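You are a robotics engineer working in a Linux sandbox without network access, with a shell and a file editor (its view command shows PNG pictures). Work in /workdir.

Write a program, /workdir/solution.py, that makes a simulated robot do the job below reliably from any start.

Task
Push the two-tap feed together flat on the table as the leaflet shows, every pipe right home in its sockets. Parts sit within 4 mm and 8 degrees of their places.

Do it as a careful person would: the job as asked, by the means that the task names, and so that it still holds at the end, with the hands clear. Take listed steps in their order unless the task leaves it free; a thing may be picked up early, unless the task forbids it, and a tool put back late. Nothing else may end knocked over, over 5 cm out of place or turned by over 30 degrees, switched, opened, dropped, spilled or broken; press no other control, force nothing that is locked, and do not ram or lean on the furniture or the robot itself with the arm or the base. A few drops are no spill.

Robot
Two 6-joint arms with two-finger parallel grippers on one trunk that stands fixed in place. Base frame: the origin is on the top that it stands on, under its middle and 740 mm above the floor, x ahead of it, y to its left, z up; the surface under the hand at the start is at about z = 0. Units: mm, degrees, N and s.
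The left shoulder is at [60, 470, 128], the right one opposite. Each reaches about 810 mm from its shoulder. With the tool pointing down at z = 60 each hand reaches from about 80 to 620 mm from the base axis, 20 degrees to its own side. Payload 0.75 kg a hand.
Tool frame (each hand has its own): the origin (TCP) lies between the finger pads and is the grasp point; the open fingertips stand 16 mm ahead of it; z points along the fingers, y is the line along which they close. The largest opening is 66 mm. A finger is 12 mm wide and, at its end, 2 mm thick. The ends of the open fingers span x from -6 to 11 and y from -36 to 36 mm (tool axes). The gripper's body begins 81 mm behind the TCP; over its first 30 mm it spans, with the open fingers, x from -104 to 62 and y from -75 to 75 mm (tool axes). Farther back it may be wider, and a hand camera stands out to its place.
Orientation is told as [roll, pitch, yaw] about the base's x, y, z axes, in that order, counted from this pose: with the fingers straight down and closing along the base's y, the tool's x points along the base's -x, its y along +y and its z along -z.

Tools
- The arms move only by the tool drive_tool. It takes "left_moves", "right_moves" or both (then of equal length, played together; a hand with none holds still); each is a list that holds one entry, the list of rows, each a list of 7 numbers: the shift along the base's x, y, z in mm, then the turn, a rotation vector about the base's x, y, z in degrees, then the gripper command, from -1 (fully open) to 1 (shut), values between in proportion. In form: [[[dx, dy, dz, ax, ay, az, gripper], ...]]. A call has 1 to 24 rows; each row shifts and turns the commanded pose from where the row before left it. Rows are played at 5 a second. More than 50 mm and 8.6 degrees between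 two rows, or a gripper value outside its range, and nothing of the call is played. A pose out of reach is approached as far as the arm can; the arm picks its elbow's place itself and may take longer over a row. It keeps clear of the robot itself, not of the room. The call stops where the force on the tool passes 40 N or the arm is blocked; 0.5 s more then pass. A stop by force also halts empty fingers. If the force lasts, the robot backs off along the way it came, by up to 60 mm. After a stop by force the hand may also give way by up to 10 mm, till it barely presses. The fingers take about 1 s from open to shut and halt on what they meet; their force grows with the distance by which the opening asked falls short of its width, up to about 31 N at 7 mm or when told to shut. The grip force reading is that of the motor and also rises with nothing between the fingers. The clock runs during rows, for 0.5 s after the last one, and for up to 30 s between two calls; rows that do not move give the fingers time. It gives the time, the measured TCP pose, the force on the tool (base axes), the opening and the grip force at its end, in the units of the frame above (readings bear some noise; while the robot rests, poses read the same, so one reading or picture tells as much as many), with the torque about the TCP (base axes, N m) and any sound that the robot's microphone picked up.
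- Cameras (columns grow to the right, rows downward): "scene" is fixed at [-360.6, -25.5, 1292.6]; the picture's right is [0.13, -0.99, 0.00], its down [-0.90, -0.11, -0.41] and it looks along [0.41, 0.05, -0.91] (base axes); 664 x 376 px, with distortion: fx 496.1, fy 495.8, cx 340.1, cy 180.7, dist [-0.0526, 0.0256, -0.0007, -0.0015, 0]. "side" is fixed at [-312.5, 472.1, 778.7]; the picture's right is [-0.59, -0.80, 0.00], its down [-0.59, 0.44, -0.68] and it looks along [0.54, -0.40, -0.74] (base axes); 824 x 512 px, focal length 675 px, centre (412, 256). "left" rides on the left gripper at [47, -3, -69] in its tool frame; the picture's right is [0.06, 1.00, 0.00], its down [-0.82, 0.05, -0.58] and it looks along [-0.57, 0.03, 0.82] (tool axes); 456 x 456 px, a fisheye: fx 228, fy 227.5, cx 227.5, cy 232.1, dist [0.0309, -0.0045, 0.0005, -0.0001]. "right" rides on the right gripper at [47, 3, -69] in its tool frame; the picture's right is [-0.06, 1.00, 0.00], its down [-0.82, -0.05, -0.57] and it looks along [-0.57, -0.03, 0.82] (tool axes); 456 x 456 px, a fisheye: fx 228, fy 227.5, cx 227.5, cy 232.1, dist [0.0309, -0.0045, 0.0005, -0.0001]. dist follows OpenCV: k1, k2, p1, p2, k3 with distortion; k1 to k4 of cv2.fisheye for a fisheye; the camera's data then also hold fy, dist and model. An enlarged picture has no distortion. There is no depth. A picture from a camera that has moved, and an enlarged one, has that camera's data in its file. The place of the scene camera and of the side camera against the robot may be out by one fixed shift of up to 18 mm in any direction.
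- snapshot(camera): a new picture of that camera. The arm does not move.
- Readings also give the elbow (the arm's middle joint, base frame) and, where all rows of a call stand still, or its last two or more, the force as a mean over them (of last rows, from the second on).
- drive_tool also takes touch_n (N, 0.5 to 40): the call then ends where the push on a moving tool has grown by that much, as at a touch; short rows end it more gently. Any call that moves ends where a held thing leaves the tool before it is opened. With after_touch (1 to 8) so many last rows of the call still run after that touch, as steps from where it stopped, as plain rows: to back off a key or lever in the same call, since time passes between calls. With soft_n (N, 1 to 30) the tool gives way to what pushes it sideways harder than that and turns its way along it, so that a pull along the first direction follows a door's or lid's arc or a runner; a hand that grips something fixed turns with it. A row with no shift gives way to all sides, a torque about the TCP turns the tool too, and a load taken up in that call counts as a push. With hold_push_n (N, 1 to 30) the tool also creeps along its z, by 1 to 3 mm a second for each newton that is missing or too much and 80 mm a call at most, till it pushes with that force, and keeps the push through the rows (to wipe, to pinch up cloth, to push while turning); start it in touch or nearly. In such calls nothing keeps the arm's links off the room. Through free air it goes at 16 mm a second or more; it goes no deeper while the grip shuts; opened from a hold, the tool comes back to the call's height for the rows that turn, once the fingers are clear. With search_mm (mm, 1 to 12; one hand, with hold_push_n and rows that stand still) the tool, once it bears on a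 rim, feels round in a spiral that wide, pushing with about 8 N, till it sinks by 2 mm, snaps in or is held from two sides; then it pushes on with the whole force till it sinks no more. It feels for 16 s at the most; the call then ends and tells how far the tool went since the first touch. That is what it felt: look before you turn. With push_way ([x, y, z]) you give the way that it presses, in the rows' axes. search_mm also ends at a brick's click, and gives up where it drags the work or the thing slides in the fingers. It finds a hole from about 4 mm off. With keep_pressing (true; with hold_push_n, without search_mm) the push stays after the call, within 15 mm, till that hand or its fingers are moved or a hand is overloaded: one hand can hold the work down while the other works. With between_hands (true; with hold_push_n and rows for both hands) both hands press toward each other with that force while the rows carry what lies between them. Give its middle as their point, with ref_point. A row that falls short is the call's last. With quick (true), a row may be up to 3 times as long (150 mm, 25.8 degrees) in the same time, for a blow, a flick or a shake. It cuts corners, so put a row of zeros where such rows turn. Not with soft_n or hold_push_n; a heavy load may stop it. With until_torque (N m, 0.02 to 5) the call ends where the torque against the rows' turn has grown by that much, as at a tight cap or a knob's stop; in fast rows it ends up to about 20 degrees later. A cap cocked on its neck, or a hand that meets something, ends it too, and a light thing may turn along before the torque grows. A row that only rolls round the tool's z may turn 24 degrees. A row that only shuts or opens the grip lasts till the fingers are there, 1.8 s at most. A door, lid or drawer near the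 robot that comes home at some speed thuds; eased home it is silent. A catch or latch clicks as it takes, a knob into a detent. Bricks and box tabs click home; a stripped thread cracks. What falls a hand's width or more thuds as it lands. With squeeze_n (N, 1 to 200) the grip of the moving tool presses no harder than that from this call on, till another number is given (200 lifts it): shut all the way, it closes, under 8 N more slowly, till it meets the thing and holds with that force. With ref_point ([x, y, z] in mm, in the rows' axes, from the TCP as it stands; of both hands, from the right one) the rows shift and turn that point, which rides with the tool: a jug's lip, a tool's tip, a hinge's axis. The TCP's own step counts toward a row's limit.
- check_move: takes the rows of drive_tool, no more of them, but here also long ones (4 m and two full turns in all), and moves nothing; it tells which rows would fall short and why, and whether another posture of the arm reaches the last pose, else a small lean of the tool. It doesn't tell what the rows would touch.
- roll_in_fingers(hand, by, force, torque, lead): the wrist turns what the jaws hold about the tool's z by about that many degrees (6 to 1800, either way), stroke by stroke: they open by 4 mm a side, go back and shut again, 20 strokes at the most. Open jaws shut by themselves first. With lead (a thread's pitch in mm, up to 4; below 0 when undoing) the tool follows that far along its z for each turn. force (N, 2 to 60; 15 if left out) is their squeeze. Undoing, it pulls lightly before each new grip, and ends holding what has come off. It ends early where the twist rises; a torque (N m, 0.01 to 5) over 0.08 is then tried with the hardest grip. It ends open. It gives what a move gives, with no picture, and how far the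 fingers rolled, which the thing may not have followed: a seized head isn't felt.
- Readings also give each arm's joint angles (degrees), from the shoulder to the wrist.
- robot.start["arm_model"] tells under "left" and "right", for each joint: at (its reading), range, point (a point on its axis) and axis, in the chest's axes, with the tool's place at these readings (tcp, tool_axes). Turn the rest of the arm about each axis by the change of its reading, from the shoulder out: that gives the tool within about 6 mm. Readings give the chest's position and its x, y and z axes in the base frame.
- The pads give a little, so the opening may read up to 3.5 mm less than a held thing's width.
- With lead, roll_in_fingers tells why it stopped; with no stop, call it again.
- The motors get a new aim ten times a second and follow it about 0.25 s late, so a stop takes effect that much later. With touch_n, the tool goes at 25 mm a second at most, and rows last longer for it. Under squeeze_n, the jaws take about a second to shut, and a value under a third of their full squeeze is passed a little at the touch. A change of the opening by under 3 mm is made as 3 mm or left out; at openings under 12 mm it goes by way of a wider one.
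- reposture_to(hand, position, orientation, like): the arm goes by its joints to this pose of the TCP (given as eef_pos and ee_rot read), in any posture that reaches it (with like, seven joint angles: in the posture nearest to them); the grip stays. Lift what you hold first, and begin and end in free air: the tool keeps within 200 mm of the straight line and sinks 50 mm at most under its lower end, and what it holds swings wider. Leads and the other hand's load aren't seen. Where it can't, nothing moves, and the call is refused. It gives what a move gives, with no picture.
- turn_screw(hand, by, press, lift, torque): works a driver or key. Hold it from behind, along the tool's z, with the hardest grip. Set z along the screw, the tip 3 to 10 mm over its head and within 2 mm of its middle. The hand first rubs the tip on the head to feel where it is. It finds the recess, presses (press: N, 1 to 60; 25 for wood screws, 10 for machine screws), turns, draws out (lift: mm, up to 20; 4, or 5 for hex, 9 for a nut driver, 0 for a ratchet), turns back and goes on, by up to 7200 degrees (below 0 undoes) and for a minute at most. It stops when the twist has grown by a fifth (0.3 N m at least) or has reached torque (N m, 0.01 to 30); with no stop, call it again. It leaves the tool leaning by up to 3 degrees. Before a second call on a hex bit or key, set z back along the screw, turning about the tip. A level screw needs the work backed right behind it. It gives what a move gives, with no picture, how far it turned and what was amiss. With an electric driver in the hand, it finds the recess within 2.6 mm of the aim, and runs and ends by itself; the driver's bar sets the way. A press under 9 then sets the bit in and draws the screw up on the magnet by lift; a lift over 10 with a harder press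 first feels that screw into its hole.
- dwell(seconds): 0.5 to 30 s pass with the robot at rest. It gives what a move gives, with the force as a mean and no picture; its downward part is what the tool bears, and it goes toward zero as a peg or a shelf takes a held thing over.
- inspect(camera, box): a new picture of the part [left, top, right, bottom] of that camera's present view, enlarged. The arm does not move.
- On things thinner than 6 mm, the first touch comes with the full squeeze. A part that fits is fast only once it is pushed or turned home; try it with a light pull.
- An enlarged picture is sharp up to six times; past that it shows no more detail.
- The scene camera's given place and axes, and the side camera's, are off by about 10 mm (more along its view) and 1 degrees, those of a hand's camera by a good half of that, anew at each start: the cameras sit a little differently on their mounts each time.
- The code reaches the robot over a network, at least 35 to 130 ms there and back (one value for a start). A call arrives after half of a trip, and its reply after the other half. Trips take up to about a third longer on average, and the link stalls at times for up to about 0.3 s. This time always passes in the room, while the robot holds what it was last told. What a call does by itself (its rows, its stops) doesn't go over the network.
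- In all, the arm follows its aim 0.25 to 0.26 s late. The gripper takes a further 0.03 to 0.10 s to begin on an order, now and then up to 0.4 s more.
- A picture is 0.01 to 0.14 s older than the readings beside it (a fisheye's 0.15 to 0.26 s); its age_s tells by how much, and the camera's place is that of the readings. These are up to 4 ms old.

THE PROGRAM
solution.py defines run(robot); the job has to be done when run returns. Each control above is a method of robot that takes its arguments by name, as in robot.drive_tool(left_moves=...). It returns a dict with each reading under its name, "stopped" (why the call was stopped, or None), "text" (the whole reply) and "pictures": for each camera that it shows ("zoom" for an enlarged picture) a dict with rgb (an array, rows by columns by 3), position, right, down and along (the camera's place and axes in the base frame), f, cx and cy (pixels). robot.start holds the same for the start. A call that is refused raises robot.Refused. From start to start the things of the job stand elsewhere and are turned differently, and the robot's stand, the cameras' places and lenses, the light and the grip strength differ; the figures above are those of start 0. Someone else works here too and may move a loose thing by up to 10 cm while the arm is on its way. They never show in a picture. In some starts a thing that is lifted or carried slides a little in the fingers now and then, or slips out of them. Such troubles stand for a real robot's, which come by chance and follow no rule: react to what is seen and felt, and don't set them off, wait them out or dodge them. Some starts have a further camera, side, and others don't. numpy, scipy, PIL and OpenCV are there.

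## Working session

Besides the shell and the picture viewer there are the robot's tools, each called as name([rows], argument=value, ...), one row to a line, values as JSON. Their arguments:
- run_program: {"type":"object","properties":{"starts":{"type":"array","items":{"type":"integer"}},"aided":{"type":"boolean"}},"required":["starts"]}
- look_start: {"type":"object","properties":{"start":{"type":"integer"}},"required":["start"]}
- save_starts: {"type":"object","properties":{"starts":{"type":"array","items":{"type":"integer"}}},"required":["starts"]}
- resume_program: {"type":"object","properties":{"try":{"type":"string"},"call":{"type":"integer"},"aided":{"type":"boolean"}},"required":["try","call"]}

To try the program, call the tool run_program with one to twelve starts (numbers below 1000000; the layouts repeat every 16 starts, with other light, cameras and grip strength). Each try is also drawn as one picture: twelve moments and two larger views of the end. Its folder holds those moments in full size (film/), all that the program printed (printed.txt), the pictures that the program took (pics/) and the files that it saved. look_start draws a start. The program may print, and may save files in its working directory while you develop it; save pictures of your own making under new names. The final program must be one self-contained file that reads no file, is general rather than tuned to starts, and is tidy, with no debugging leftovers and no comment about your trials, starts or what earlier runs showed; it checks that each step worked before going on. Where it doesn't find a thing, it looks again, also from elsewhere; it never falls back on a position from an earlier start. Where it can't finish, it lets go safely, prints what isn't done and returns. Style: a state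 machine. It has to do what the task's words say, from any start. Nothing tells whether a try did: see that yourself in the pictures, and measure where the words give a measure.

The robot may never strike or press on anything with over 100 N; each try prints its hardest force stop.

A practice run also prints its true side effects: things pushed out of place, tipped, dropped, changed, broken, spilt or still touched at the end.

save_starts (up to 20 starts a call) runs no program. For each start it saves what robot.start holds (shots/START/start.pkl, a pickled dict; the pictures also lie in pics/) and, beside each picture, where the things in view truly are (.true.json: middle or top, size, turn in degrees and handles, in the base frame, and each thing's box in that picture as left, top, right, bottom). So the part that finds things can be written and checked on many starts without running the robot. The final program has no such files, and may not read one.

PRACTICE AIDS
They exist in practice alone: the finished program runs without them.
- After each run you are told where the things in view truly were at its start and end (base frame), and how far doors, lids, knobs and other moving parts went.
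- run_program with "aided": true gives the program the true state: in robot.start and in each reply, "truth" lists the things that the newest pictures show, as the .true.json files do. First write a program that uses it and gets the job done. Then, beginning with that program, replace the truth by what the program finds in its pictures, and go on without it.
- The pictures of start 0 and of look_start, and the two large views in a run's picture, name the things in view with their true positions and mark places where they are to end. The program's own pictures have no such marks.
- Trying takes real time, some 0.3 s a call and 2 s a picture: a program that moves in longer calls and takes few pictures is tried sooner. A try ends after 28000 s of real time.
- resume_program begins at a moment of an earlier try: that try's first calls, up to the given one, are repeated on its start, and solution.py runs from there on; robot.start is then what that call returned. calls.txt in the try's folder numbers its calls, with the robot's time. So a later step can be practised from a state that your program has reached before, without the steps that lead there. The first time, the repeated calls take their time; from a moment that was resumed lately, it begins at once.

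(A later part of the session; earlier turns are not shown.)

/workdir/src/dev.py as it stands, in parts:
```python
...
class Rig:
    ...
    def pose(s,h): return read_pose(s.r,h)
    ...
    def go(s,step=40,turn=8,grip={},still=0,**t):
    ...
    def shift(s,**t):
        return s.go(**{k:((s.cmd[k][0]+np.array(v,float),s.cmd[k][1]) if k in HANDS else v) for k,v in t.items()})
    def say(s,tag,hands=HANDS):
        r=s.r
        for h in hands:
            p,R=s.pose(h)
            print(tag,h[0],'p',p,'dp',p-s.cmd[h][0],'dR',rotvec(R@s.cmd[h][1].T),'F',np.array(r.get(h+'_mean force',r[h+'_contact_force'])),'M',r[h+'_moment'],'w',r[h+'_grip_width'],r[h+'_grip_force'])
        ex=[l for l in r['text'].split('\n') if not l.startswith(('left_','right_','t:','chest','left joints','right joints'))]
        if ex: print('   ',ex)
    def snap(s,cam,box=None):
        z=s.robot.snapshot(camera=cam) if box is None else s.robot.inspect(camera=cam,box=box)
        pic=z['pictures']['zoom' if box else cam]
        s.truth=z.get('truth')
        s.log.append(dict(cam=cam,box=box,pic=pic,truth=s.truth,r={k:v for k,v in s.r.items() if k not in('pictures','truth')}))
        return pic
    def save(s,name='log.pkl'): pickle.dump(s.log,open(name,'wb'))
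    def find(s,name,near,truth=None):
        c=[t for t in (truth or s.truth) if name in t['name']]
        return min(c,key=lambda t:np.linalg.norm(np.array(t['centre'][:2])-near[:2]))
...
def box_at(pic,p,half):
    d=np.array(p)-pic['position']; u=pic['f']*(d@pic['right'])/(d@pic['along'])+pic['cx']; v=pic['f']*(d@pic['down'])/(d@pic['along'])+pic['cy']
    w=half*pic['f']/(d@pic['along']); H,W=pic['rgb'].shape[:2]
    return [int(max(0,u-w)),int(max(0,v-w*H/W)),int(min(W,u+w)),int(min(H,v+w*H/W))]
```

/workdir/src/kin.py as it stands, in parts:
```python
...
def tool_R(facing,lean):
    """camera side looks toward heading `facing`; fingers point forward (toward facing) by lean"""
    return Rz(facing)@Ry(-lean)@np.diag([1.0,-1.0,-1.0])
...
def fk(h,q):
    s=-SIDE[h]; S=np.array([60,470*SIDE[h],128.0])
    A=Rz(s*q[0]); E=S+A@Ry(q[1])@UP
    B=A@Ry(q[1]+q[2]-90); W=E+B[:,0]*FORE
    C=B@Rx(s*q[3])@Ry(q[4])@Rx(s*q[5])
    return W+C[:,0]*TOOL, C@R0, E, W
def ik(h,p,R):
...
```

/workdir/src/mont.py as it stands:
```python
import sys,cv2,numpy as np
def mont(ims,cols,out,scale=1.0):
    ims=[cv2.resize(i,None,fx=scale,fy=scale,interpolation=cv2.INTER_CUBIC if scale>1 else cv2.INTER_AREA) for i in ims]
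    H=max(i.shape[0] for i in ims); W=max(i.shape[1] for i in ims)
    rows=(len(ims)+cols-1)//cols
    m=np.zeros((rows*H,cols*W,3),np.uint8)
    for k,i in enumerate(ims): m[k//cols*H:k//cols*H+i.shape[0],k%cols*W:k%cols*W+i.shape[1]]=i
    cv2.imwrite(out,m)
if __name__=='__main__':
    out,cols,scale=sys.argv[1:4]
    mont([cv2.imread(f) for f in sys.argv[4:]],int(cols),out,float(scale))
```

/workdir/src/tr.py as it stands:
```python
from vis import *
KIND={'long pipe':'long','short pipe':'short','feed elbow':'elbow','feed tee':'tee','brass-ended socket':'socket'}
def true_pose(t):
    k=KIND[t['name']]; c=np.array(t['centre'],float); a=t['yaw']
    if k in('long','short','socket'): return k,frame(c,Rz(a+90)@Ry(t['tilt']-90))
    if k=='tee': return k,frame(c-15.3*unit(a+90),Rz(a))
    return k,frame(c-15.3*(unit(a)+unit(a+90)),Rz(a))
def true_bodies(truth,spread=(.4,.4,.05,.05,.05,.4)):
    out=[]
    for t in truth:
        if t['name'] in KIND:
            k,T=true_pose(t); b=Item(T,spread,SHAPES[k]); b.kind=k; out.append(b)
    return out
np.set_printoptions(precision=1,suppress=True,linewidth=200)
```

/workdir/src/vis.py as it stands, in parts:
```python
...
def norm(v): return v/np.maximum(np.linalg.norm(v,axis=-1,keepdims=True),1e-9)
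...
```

resume_program(try="007_start15", call=127, aided=true)

```text
start 15: the program ran to its end; ended at 122 s after 17 calls; force stops 0; side effects: br tee is still touched; br arm is still touched; picture: runs/008_start15/film.png
truly, at the start (base frame, mm): feed tee middle [322.0, -193.0, 16.0], turned -155.0 degrees; long pipe middle [241.0, 60.0, 13.0], turned -116.0 degrees; feed elbow middle [91.0, 82.0, 16.0], turned 2.0 degrees; short pipe middle [230.0, -282.0, 13.0], turned -95.0 degrees; brass-ended socket middle [89.0, -222.0, 16.0], turned -104.0 degrees; long pipe middle [277.0, 261.0, 13.0], turned -66.0 degrees; feed elbow middle [163.0, -108.0, 16.0], turned -63.0 degrees; short pipe middle [319.0, -309.0, 13.0], turned -95.0 degrees; brass-ended socket middle [177.0, -346.0, 16.0], turned -78.0 degrees; short pipe middle [6.0, -171.0, 13.0], turned -146.0 degrees; folding rule middle [538.0, 420.0, 17.0], turned -78.0 degrees; two-tap feed leaflet middle [524.0, -64.0, 133.0], turned -95.0 degrees
truly, at the end (base frame, mm): feed tee middle [235.0, -51.0, 16.0], turned 92.0 degrees; long pipe middle [249.0, 59.0, 14.0], turned 1.0 degrees; feed elbow middle [91.0, 82.0, 16.0], turned 2.0 degrees; short pipe middle [230.0, -282.0, 13.0], turned -95.0 degrees; brass-ended socket middle [89.0, -222.0, 16.0], turned -104.0 degrees; long pipe middle [277.0, 261.0, 13.0], turned -66.0 degrees; feed elbow middle [163.0, -108.0, 16.0], turned -63.0 degrees; short pipe middle [319.0, -309.0, 13.0], turned -95.0 degrees; brass-ended socket middle [177.0, -346.0, 16.0], turned -78.0 degrees; short pipe middle [6.0, -171.0, 13.0], turned -146.0 degrees; two-tap feed leaflet middle [524.0, -64.0, 133.0], turned -95.0 degrees
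0 L [269.6  41.8  22.4] [-1.5 18.9  9.3] R [273.3 -64.6  17.9] [ -3.1 -21.5  14.1] | [266.0, 34.0, 16.0] [252.0, -35.0, 17.0] d 69.0
1 L [269.6  41.9  22.3] [ 1.7 11.8  8.5] R [273.4 -64.5  17.9] [ -1.6 -16.7  13.8] | [265.0, 34.0, 16.0] [252.0, -35.0, 17.0] d 69.0
2 L [269.7  42.6  22.1] [4.6 5.1 5. ] R [273.3 -64.3  17.8] [  0.9 -10.8  12.4] | [265.0, 34.0, 16.0] [252.0, -34.0, 17.0] d 68.0
3 L [268.7  43.8  22.2] [5.1 0.9 3.4] R [272.2 -63.2  17.4] [ 2.1 -4.4  9. ] | [264.0, 35.0, 16.0] [251.0, -33.0, 16.0] d 68.0
4 L [265.9  44.5  22.3] [ 5.  -2.1  1.8] R [269.6 -62.4  17. ] [3.9 1.  7.2] | [261.0, 36.0, 16.0] [248.0, -32.0, 16.0] d 68.0
5 L [261.2  45.   22.2] [ 4.5 -4.2  0.4] R [265.3 -62.1  16.9] [3.7 3.8 5.5] | [257.0, 37.0, 16.0] [244.0, -32.0, 16.0] d 69.0
6 L [258.8  47.   21.9] [ 4.4 -5.1  0.2] R [263.  -62.5  17. ] [3.7 5.8 4.7] | [255.0, 39.0, 15.0] [241.0, -33.0, 16.0] d 72.0
7 L [256.9  49.1  21.7] [ 3.5 -4.8 -0.3] R [260.9 -64.4  16.6] [3.2 6.9 4.3] | [252.0, 41.0, 15.0] [239.0, -34.0, 16.0] d 75.0
8 L [255.6  51.   21.3] [ 3.1 -5.   0. ] R [259.4 -66.6  16.7] [3.2 6.9 4. ] | [251.0, 43.0, 15.0] [238.0, -36.0, 16.0] d 79.0
9 L [254.1  54.5  21.2] [ 2.6 -4.8 -0.2] R [258.2 -69.3  16.8] [2.5 6.3 4. ] | [250.0, 47.0, 14.0] [237.0, -39.0, 16.0] d 86.0
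10 L [253.3  57.6  21.2] [ 2.7 -4.2 -1.1] R [257.6 -72.4  17. ] [2.3 6.3 4.2] | [249.0, 50.0, 14.0] [236.0, -42.0, 16.0] d 92.0
11 L [253.1  60.2  21.2] [ 2.7 -5.1 -0.8] R [256.8 -75.6  16.8] [2.1 6.3 3.9] | [249.0, 52.0, 14.0] [235.0, -45.0, 16.0] d 97.0
12 L [253.4  62.8  21.2] [ 2.5 -4.7 -0.5] R [257.  -77.8  17. ] [1.8 6.3 4.2] | [249.0, 55.0, 14.0] [235.0, -48.0, 16.0] d 103.0
13 L [253.8  66.8  21. ] [ 2.5 -4.7 -0.8] R [257.  -81.1  16.9] [2.2 5.9 4.2] | [249.0, 59.0, 14.0] [235.0, -51.0, 16.0] d 110.0
```

```bash
cd /workdir; python3 - <<'E'
import sys; sys.path.insert(0,'/workdir/src')
from mont import *; import pickle
L=pickle.load(open('/workdir/runs/008_start15/log.pkl','rb'))
g=lambda i:L[i]['pic']['rgb'][...,::-1]
mont([g(1),g(2)],2,'/workdir/tmp/a.png',1.4)
E
```

```text
(no output)
```

View /workdir/tmp/a.png

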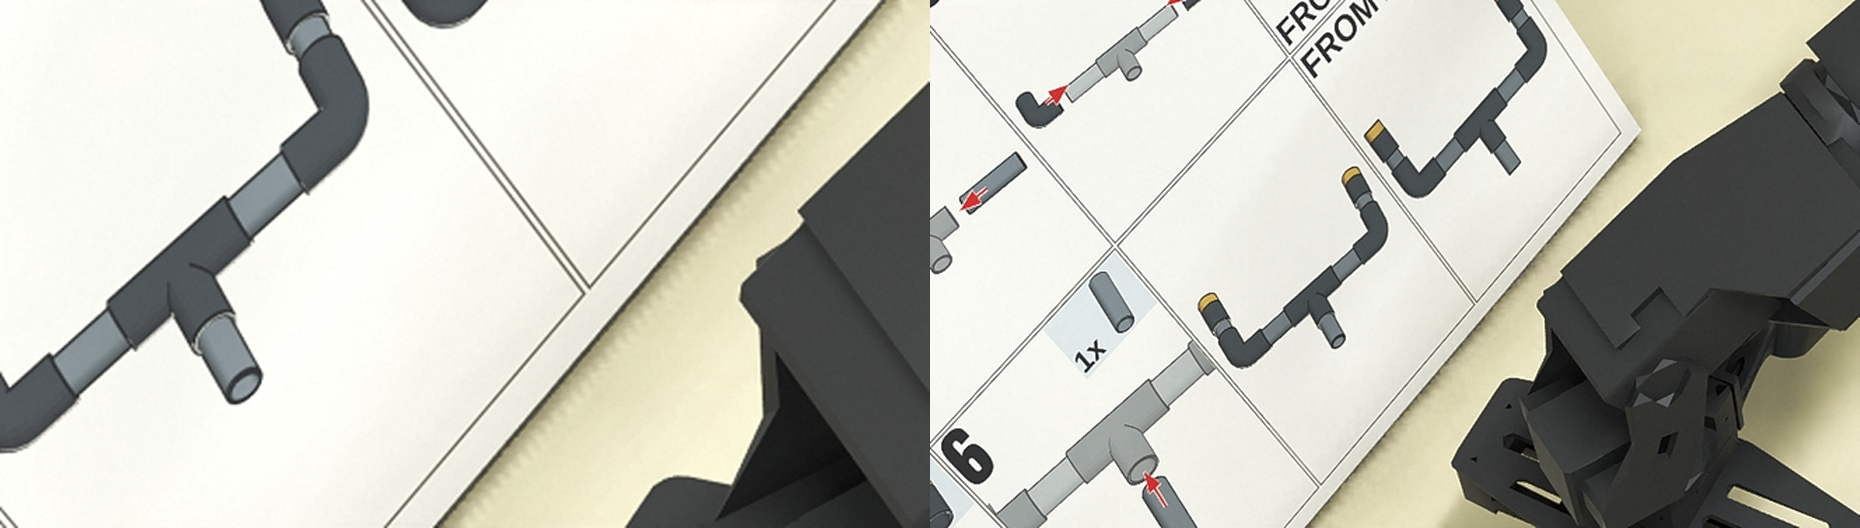

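```bash
cd /workdir
cat > solution.py <<'E'
import sys; sys.path.insert(0,'/workdir/src')
from dev import *
from tr import *
def run(robot):
    g=Rig(robot,{'left':1,'right':1})
    L=np.array([260,75,0.]); R=np.array([260,-80,0.])
    g.snap('side')
    def st(tag):
        r=g.r; a=g.find('long',L,r['truth']); b=g.find('tee',R,r['truth'])
        F=lambda h:np.array(r.get(h+'_mean force',r[h+'_contact_force']))
        print(tag,'L',g.pose('left')[0],F('left'),'R',g.pose('right')[0],F('right'),'|',*a['centre'],a['tilt'],'|',*b['centre'],'d',a['centre'][1]-b['centre'][1])
        ex=[l for l in r['text'].split('\n') if not l.startswith(('left_','right_','t:','chest','left joints','right joints'))]
        if ex: print('   ',ex)
    g.shift(left=[0,13,0],right=[0,-13,0],still=2,step=4); st('relax')
    g.go(grip={'left':-1},still=5); st('open')
    g.snap('left'); g.snap('side',[414, 253, 487, 298])
    g.shift(left=[0,60,0],step=15); st('back')
    g.go(grip={'left':0.7},still=5); st('shut')
    g.snap('left')
    for i in range(22):
        g.shift(left=[-.7,-3,0],right=[-.5,2,0],still=2); st(i)
        if g.r['stopped']: break
    g.snap('left')
    g.save()
E
```

```text
(no output)
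```

resume_program(try="007_start15", call=127, aided=true)

```text
start 15: the program ran to its end; ended at 140 s after 31 calls; force stops 1, the hardest at 40 N; side effects: br tee is still touched; br arm is still touched; picture: runs/009_start15/film.png
truly, at the start (base frame, mm): feed tee middle [322.0, -193.0, 16.0], turned -155.0 degrees; long pipe middle [241.0, 60.0, 13.0], turned -116.0 degrees; feed elbow middle [91.0, 82.0, 16.0], turned 2.0 degrees; short pipe middle [230.0, -282.0, 13.0], turned -95.0 degrees; brass-ended socket middle [89.0, -222.0, 16.0], turned -104.0 degrees; long pipe middle [277.0, 261.0, 13.0], turned -66.0 degrees; feed elbow middle [163.0, -108.0, 16.0], turned -63.0 degrees; short pipe middle [319.0, -309.0, 13.0], turned -95.0 degrees; brass-ended socket middle [177.0, -346.0, 16.0], turned -78.0 degrees; short pipe middle [6.0, -171.0, 13.0], turned -146.0 degrees; folding rule middle [538.0, 420.0, 17.0], turned -78.0 degrees; two-tap feed leaflet middle [524.0, -64.0, 133.0], turned -95.0 degrees
truly, at the end (base frame, mm): feed tee middle [250.0, -9.0, 16.0], turned 91.0 degrees; long pipe middle [265.0, 59.0, 16.0], turned 1.0 degrees; feed elbow middle [91.0, 82.0, 16.0], turned 2.0 degrees; short pipe middle [230.0, -282.0, 13.0], turned -95.0 degrees; brass-ended socket middle [89.0, -222.0, 16.0], turned -104.0 degrees; long pipe middle [277.0, 261.0, 13.0], turned -66.0 degrees; feed elbow middle [163.0, -108.0, 16.0], turned -63.0 degrees; short pipe middle [319.0, -309.0, 13.0], turned -95.0 degrees; brass-ended socket middle [177.0, -346.0, 16.0], turned -78.0 degrees; short pipe middle [6.0, -171.0, 13.0], turned -146.0 degrees; two-tap feed leaflet middle [524.0, -64.0, 133.0], turned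 -95.0 degrees
40.0 15.0 91 | 242.0 -28.0 16.0 d 68.0
6 L [259.7  94.8  20.1] [-4.8 21.7  5. ] R [265.4 -58.2  17.4] [ -5.2 -23.8  11. ] | 257.0 41.0 15.0 91 | 244.0 -28.0 16.0 d 69.0
7 L [261.   92.7  19.5] [-3.9 21.6  3.9] R [266.8 -57.4  16.9] [ -5.6 -24.8  11.7] | 259.0 41.0 15.0 91 | 245.0 -27.0 16.0 d 68.0
8 L [262.2  90.5  19.1] [-3.4 21.9  3.6] R [267.6 -56.2  17.1] [ -5.4 -25.3  11.8] | 260.0 43.0 15.0 91 | 246.0 -26.0 16.0 d 69.0
9 L [262.7  88.3  18.4] [-2.8 22.1  3.5] R [268.1 -55.6  16.9] [ -5.1 -26.3  10.5] | 260.0 43.0 15.0 91 | 246.0 -25.0 16.0 d 68.0
10 L [263.6  87.   18.2] [-2.6 22.3  2.7] R [269.  -53.9  16.9] [ -5.  -26.3  10.3] | 261.0 45.0 15.0 91 | 247.0 -24.0 16.0 d 69.0
11 L [264.3  84.2  17.8] [-2.4 22.1  3. ] R [269.9 -52.5  16.8] [ -4.7 -26.4  10.5] | 262.0 46.0 15.0 91 | 248.0 -22.0 16.0 d 68.0
12 L [264.9  81.9  17.6] [-1.8 23.2  2.9] R [270.4 -51.7  16.9] [ -4.7 -26.9  10.9] | 262.0 47.0 15.0 91 | 248.0 -22.0 16.0 d 69.0
13 L [266.   79.6  17.4] [-1.5 22.7  1.9] R [271.2 -49.8  17. ] [ -4.6 -26.2  10.8] | 263.0 49.0 16.0 91 | 249.0 -20.0 16.0 d 69.0
14 L [266.2  77.   17.3] [-0.8 23.1  1.7] R [271.6 -48.8  16.5] [ -4.4 -26.9  10.9] | 263.0 50.0 16.0 90 | 250.0 -19.0 16.0 d 69.0
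15 L [266.4  74.3  16.9] [-0.9 22.6  2. ] R [271.7 -46.7  16.5] [ -4.2 -27.2  10.8] | 264.0 52.0 16.0 90 | 250.0 -17.0 16.0 d 69.0
16 L [266.8  71.8  17. ] [-0.6 22.9  1.3] R [271.9 -44.6  16.3] [ -4.2 -26.4  11.2] | 263.0 54.0 16.0 90 | 250.0 -14.0 16.0 d 68.0
17 L [266.8  69.   16.7] [-0.4 23.4  1.4] R [271.5 -42.3  16.1] [ -3.7 -26.1   9.1] | 264.0 56.0 16.0 90 | 250.0 -12.0 16.0 d 68.0
18 L [267.3  67.8  16.5] [-1.6 27.8  4.1] R [271.6 -42.2  16.1] [ -5.3 -30.8  12.6] | 264.0 56.0 16.0 90 | 250.0 -12.0 16.0 d 68.0
19 L [267.4  67.3  16.4] [-3.5 33.3  7.5] R [271.6 -42.2  16.1] [ -5.7 -32.5  12.5] | 264.0 56.0 16.0 90 | 250.0 -12.0 16.0 d 68.0
20 L [267.7  66.6  16.4] [-4.5 36.  10.4] R [272.  -41.8  16.1] [ -6.8 -35.6  13.7] | 264.0 56.0 16.0 90 | 250.0 -12.0 16.0 d 68.0
STOPPED stopped in row 2 (left hand): the force on the tool passed its limit at 40 N (the readings are from after the stop); the commanded pose is now the measured one
21 L [268.7  62.3  16.6] [ 3.  -4.8  0.1] R [272.3 -39.3  16.7] [1.5 3.2 1.4] | 265.0 59.0 16.0 90 | 250.0 -9.0 16.0 d 68.0
    ['stops so far: 1, the hardest at 40 N', 'stopped in row 2 (left hand): the force on the tool passed its limit at 40 N (the readings are from after the stop); the commanded pose is now the measured one']
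```

```bash
cd /workdir; head -9 runs/009_start15/printed.txt | cut -c1-170; python3 - <<'E'
import sys; sys.path.insert(0,'/workdir/src')
from mont import *; import pickle
L=pickle.load(open('/workdir/runs/009_start15/log.pkl','rb'))
g=lambda i:L[i]['pic']['rgb'][...,::-1]
mont([g(1),g(3),g(4)],3,'/workdir/tmp/a.png',1.0)
E
```

```text
relax L [267.7  43.6  22.2] [5.3 0.2 2.7] R [271.6 -63.2  17.2] [ 3.1 -2.5  8.4] | 263.0 35.0 16.0 91 | 250.0 -33.0 16.0 d 68.0
open L [254.9  37.9  22. ] [ 1.3 -2.3 -0.9] R [261.2 -56.9  17.2] [1.7 1.8 3.9] | 253.0 42.0 15.0 92 | 240.0 -27.0 16.0 d 69.0
back L [254.1  97.9  21.4] [ 4.1 -4.4 -2.1] R [261.2 -56.9  17.2] [0.7 0.6 3.9] | 253.0 42.0 15.0 92 | 240.0 -27.0 16.0 d 69.0
shut L [254.9  99.1  21.3] [ 2.9 -3.9 -0.7] R [260.9 -56.9  17. ] [1.1 1.8 2.2] | 252.0 42.0 15.0 91 | 239.0 -27.0 16.0 d 69.0
0 L [254.2  98.9  21.3] [1.1 0.8 0. ] R [260.8 -56.9  17. ] [-0.6 -3.5  1.3] | 252.0 42.0 15.0 91 | 239.0 -27.0 16.0 d 69.0
1 L [254.1  98.6  21.5] [-1.2  5.6 -0.3] R [260.7 -56.9  17.1] [-1.8 -7.7  1.5] | 252.0 42.0 16.0 91 | 239.0 -27.0 16.0 d 69.0
2 L [254.6  98.5  21.6] [-3.3 11.6  1.6] R [261. -57.  17.] [ -3.2 -12.1   4.3] | 252.0 42.0 16.0 91 | 239.0 -27.0 16.0 d 69.0
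3 L [255.8  97.9  21.3] [-3.4 14.5  2.6] R [262.2 -57.7  17.1] [ -3.4 -14.3   4.9] | 254.0 41.0 15.0 91 | 240.0 -28.0 16.0 d 69.0
4 L [257.4  96.9  21.1] [-4.4 19.3  3.9] R [263.4 -58.3  17. ] [ -4.  -18.2   6.7] | 255.0 40.0 15.0 91 | 241.0 -28.0 16.0 d 68.0
```

View /workdir/tmp/a.png

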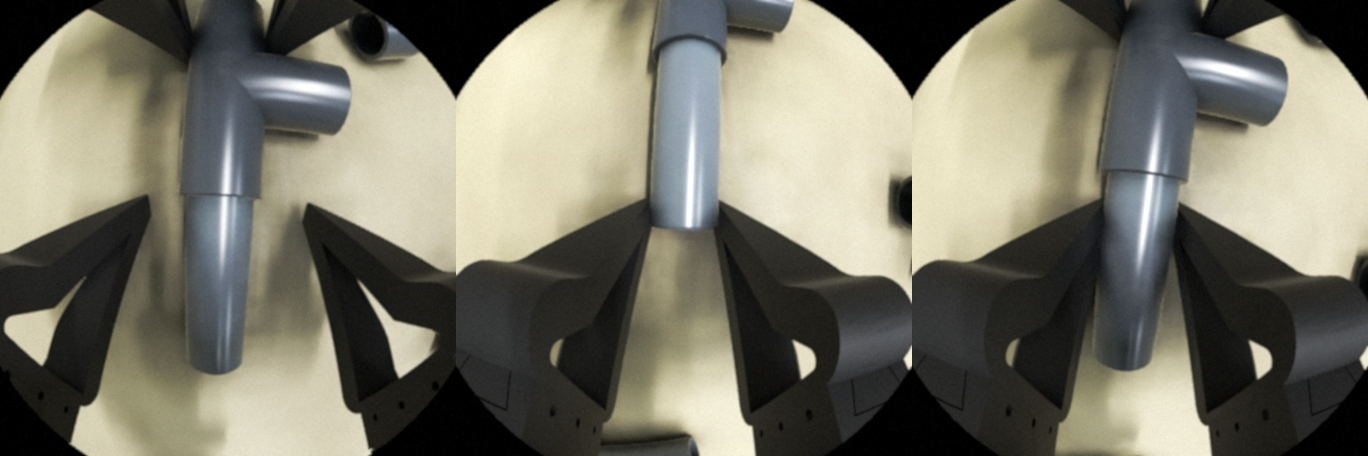

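```bash
cd /workdir; python3 - <<'E'
s=open('solution.py').read()
a=s.index("    g.shift(left=[0,60,0]"); 
s=s[:a]+'''    g.shift(left=[0,78,0],step=15); st('back')
    g.go(grip={'left':0.42},still=5); st('shut')
    g.snap('left')
    for i in range(22):
        g.shift(left=[-.7,-3,0],right=[-.5,1.5,0],still=2); st(i)
        if g.r['stopped'] or np.linalg.norm(g.r['left_mean force'])>35 or np.linalg.norm(g.r['right_mean force'])>36: break
    g.snap('left')
    g.r=robot.dwell(seconds=3); st('dwell')
    g.shift(left=[0,25,0],right=[0,-12,0],still=2,step=4); st('relax')
    g.go(grip={'left':-1},still=5); st('open')
    g.shift(left=[0,-45,0],step=15); st('fwd')
    g.go(grip={'left':1},still=5); st('shut')
    for i in range(6):
        g.shift(left=[0,4,0],right=[0,-4,0],still=2); st(i)
    g.save()
'''
open('solution.py','w').write(s)
E
```

```text
(no output)
```

resume_program(try="007_start15", call=127, aided=true)

```text
start 15: the program ran to its end; ended at 148 s after 32 calls; force stops 1, the hardest at 44 N; side effects: br tee is still touched; br arm is still touched; picture: runs/010_start15/film.png
truly, at the start (base frame, mm): feed tee middle [322.0, -193.0, 16.0], turned -155.0 degrees; long pipe middle [241.0, 60.0, 13.0], turned -116.0 degrees; feed elbow middle [91.0, 82.0, 16.0], turned 2.0 degrees; short pipe middle [230.0, -282.0, 13.0], turned -95.0 degrees; brass-ended socket middle [89.0, -222.0, 16.0], turned -104.0 degrees; long pipe middle [277.0, 261.0, 13.0], turned -66.0 degrees; feed elbow middle [163.0, -108.0, 16.0], turned -63.0 degrees; short pipe middle [319.0, -309.0, 13.0], turned -95.0 degrees; brass-ended socket middle [177.0, -346.0, 16.0], turned -78.0 degrees; short pipe middle [6.0, -171.0, 13.0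], turned -146.0 degrees; folding rule middle [538.0, 420.0, 17.0], turned -78.0 degrees; two-tap feed leaflet middle [524.0, -64.0, 133.0], turned -95.0 degrees
truly, at the end (base frame, mm): feed tee middle [239.0, -56.0, 16.0], turned 96.0 degrees; long pipe middle [253.0, 53.0, 14.0], turned -1.0 degrees; feed elbow middle [91.0, 82.0, 16.0], turned 2.0 degrees; short pipe middle [230.0, -282.0, 13.0], turned -95.0 degrees; brass-ended socket middle [89.0, -222.0, 16.0], turned -104.0 degrees; long pipe middle [277.0, 261.0, 13.0], turned -66.0 degrees; feed elbow middle [163.0, -108.0, 16.0], turned -63.0 degrees; short pipe middle [319.0, -309.0, 13.0], turned -95.0 degrees; brass-ended socket middle [177.0, -346.0, 16.0], turned -78.0 degrees; short pipe middle [6.0, -171.0, 13.0], turned -146.0 degrees; two-tap feed leaflet middle [524.0, -64.0, 133.0], turned -95.0 degrees; folding rule middle [538.0, 420.0, 17.0], turned -78.0 degrees
0 -28.0 17.0 d 69.0
9 L [260.1 106.9  21. ] [-5.6 28.8 10.2] R [265.5 -58.8  17.9] [ -5.3 -26.2  11.7] | 255.0 40.0 15.0 92 | 243.0 -29.0 17.0 d 69.0
10 L [261.1 106.   20.6] [-6.4 32.  12.5] R [266.7 -59.5  18.3] [ -5.8 -28.2  13.9] | 257.0 39.0 15.0 92 | 244.0 -30.0 17.0 d 69.0
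11 L [262.5 104.6  20.7] [-6.9 35.6 15.4] R [268.5 -60.5  18.3] [ -5.9 -30.9  14.5] | 258.0 38.0 15.0 92 | 246.0 -31.0 17.0 d 69.0
dwell L [262.8 104.1  20.5] [-5.9 35.7 14.5] R [269.5 -60.9  18.4] [ -5.7 -30.8  15.2] | 259.0 38.0 15.0 92 | 247.0 -31.0 17.0 d 69.0
relax L [255.3 109.9  22.2] [5.1 0.5 0.3] R [263.4 -55.4  16.5] [ 3.2 -0.9  7.3] | 252.0 44.0 16.0 91 | 241.0 -25.0 16.0 d 69.0
open L [260.2 112.7  23.5] [6.5 2.8 1. ] R [255.4 -52.8  15.8] [ 0.9 -2.6  6.4] | 237.0 46.0 16.0 90 | 231.0 -24.0 16.0 d 70.0
STOPPED stopped in row 3 (left hand): the force on the tool passed its limit at 44 N (the readings are from after the stop); the commanded pose is now the measured one
fwd L [272.   96.3  20.4] [ 2.7 -3.1  0.4] R [267.2 -67.7  18.1] [ 0.1 -0.8  2.3] | 248.0 31.0 15.0 92 | 242.0 -39.0 17.0 d 70.0
    ['stops so far: 1, the hardest at 44 N', 'stopped in row 3 (left hand): the force on the tool passed its limit at 44 N (the readings are from after the stop); the commanded pose is now the measured one']
shut L [269.7  97.3  21.2] [ 1.  -1.9  0.7] R [270.3 -68.8  18. ] [ 0.6 -1.3  0.8] | 258.0 30.0 15.0 92 | 247.0 -39.0 17.0 d 69.0
    ['stops so far: 1, the hardest at 44 N']
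0 L [268.5  97.7  21.8] [ 2.4 -5.8  0.6] R [270.1 -68.3  17.2] [3.4 5.5 2.4] | 257.0 31.0 15.0 92 | 247.0 -38.0 17.0 d 69.0
    ['stops so far: 1, the hardest at 44 N']
1 L [266.4  99.7  21.9] [ 2.2 -7.8 -0.3] R [267.5 -69.7  16.8] [4.3 9.6 0.4] | 255.0 33.0 15.0 92 | 245.0 -40.0 16.0 d 73.0
    ['stops so far: 1, the hardest at 44 N']
2 L [265.2 102.8  21.5] [ 1.6 -7.8 -1. ] R [265.7 -72.4  16.6] [3.8 9.8 0.6] | 253.0 36.0 15.0 92 | 243.0 -42.0 16.0 d 78.0
    ['stops so far: 1, the hardest at 44 N']
3 L [265.6 108.   21.5] [ 1.6 -7.8 -1.2] R [263.6 -77.1  16. ] [ 3.2  9.1 -0.5] | 251.0 42.0 15.0 92 | 240.0 -47.0 16.0 d 89.0
    ['stops so far: 1, the hardest at 44 N']
4 L [269.6 114.5  21.6] [ 2.4 -4.4  0.6] R [263.  -81.6  16. ] [2.4 6.  1.4] | 253.0 48.0 14.0 92 | 239.0 -52.0 16.0 d 100.0
    ['stops so far: 1, the hardest at 44 N']
5 L [269.6 119.2  21.5] [ 2.6 -4.2  0.8] R [262.6 -86.2  16.1] [2.5 6.2 1. ] | 253.0 53.0 14.0 92 | 239.0 -56.0 16.0 d 109.0
    ['stops so far: 1, the hardest at 44 N']
```

```bash
cd /workdir
cat > solution.py <<'E'
import sys; sys.path.insert(0,'/workdir/src')
from dev import *
from tr import *
def run(robot):
    g=Rig(robot); P=robot.start['pictures']
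    print(P['side']['position'],P['side']['along'])
    g.go(left=(np.array([200,200,150.]),tool_R(270,25)),right=(np.array([200,-380,260.]),tool_R(180,0)))
    g.go(left=(np.array([170,200,60.]),tool_R(270,25)))
    for v in (-1,-.6,-.2,.2,.6,1):
        g.go(grip={'left':v},still=4); g.snap('left'); print(v,g.r['left_grip_width'])
    g.go(grip={'left':-1},still=4)
    # joint steps
    out=[]
    for pose in ((np.array([170,60,50.]),tool_R(270,25)),):
        g.go(left=(np.array([170,60,100.]),tool_R(270,25)));g.go(left=pose); q0=ik('left',*g.cmd['left'])
        for j in range(6):
            for a in [.25,.5,.75,1,1.25,1.5,1.25,1,.75,.5,.25,0,-.25,-.5,-.75,-1,-1.25,-1.5,0]:
                q=q0.copy(); q[j]+=a*(1 if j<3 else 2); g.go(left=fk('left',q)[:2],still=1)
                out.append((j,q-q0,ik('left',*g.pose('left'))-q0))
    pickle.dump(out,open('steps.pkl','wb'))
    g.go(left=(np.array([220,60,150.]),tool_R(270,0)))
    for f,l in ((270,0),(225,0),(180,0),(135,0),(180,45),(270,45),(225,-40)):
        g.go(left=(np.array([220,60,150.]),tool_R(f,l))); 
        for c in ('side','scene'): g.snap(c,box_at(P[c],np.array([220,60,150.])-100*tool_R(f,l)[:,2],260))
    g.go(left=(np.array([220,250,200.]),tool_R(225,0)))
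    for c in ('side','scene'):
        g.snap(c); g.snap(c,box_at(P[c],[0,0,100],260))
        for p in ([91,82,16],[163,-108,16],[322,-193,16],[89,-222,16],[241,60,13],[6,-171,13]): g.snap(c,box_at(P[c],p,100))
    g.save()
E
```

```text
(no output)
```

run_program(starts=[15], aided=true)

```text
start 15: the program ran to its end; ended at 160 s after 170 calls; force stops 0; side effects: none; picture: runs/011_start15/film.png
truly, at the start (base frame, mm): feed tee middle [322.0, -193.0, 16.0], turned -155.0 degrees; long pipe middle [241.0, 60.0, 13.0], turned -116.0 degrees; feed elbow middle [91.0, 82.0, 16.0], turned 2.0 degrees; short pipe middle [230.0, -282.0, 13.0], turned -95.0 degrees; brass-ended socket middle [89.0, -222.0, 16.0], turned -104.0 degrees; long pipe middle [277.0, 261.0, 13.0], turned -66.0 degrees; feed elbow middle [163.0, -108.0, 16.0], turned -63.0 degrees; short pipe middle [319.0, -309.0, 13.0], turned -95.0 degrees; brass-ended socket middle [177.0, -346.0, 16.0], turned -78.0 degrees; short pipe middle [6.0, -171.0, 13.0], turned -146.0 degrees; folding rule middle [538.0, 420.0, 17.0], turned -78.0 degrees; two-tap feed leaflet middle [524.0, -64.0, 133.0], turned -95.0 degrees
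truly, at the end (base frame, mm): feed tee middle [322.0, -193.0, 16.0], turned -155.0 degrees; long pipe middle [241.0, 60.0, 13.0], turned -116.0 degrees; feed elbow middle [91.0, 82.0, 16.0], turned 2.0 degrees; short pipe middle [230.0, -282.0, 13.0], turned -95.0 degrees; brass-ended socket middle [89.0, -222.0, 16.0], turned -104.0 degrees; long pipe middle [277.0, 261.0, 13.0], turned -66.0 degrees; feed elbow middle [163.0, -108.0, 16.0], turned -63.0 degrees; short pipe middle [319.0, -309.0, 13.0], turned -95.0 degrees; brass-ended socket middle [177.0, -346.0, 16.0], turned -78.0 degrees; short pipe middle [6.0, -171.0, 13.0], turned -146.0 degrees; folding rule middle [538.0, 420.0, 17.0], turned -78.0 degrees; two-tap feed leaflet middle [524.0, -64.0, 133.0], turned -95.0 degrees
[-141.6 -402.4  927. ] [ 0.3  0.4 -0.8]
-1 66.0
-0.6 52.9
-0.2 40.0
0.2 25.9
0.6 13.0
1 0.0
```

```bash
cd /workdir; python3 - <<'E'
import sys; sys.path.insert(0,'/workdir/src')
from mont import *; import pickle
np.set_printoptions(precision=2,suppress=True,linewidth=220)
o=pickle.load(open('/workdir/runs/011_start15/steps.pkl','rb'))
for j in range(6):
    c=np.array([x[1][j] for x in o if x[0]==j]); m=np.array([x[2][j] for x in o if x[0]==j])
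    if j in(0,3): print('cmd',c)
    print(j,m)
L=pickle.load(open('/workdir/runs/011_start15/log.pkl','rb'))
g=lambda i:(255*(L[i]['pic']['rgb'][...,::-1]/255.)**0.6).astype(np.uint8)
mont([g(i) for i in (0,2,4)],3,'/workdir/tmp/a.png',1.4)
E
```

```text
cmd [ 0.25  0.5   0.75  1.    1.25  1.5   1.25  1.    0.75  0.5   0.25  0.   -0.25 -0.5  -0.75 -1.   -1.25 -1.5   0.  ]
0 [ 0.22  0.32  0.59  0.95  1.13  1.37  1.35  1.21  0.87  0.61  0.33  0.2  -0.15 -0.37 -0.77 -1.03 -1.22 -1.42 -0.15]
1 [ 0.37  0.47  0.89  1.03  1.2   1.69  1.71  1.69  1.65  1.62  1.54  1.34  1.09  0.78  0.55  0.39  0.08 -0.13 -0.04]
2 [-0.73 -0.7  -0.44 -0.15  0.02  0.45  0.42  0.39  0.37  0.13 -0.31 -0.48 -1.03 -1.03 -1.39 -1.53 -1.74 -1.85 -1.27]
cmd [ 0.5  1.   1.5  2.   2.5  3.   2.5  2.   1.5  1.   0.5  0.  -0.5 -1.  -1.5 -2.  -2.5 -3.   0. ]
3 [-1.2  -1.06  0.05  0.2   0.47  1.35  1.5   0.65 -0.19 -0.11 -1.16 -1.2  -1.94 -2.14 -2.87 -2.87 -3.48 -4.19 -1.08]
4 [ 2.2   3.17  3.37  4.24  4.41  5.25  4.73  4.44  4.21  3.81  3.    2.72  1.74  1.4   1.11  0.89  0.21 -0.56  2.07]
5 [ 2.38  1.72  1.79  2.8   3.58  3.62  3.62  3.36  2.91  2.42  2.14  1.4   1.12  0.63  0.04 -0.39 -0.99 -1.45  1.63]
```

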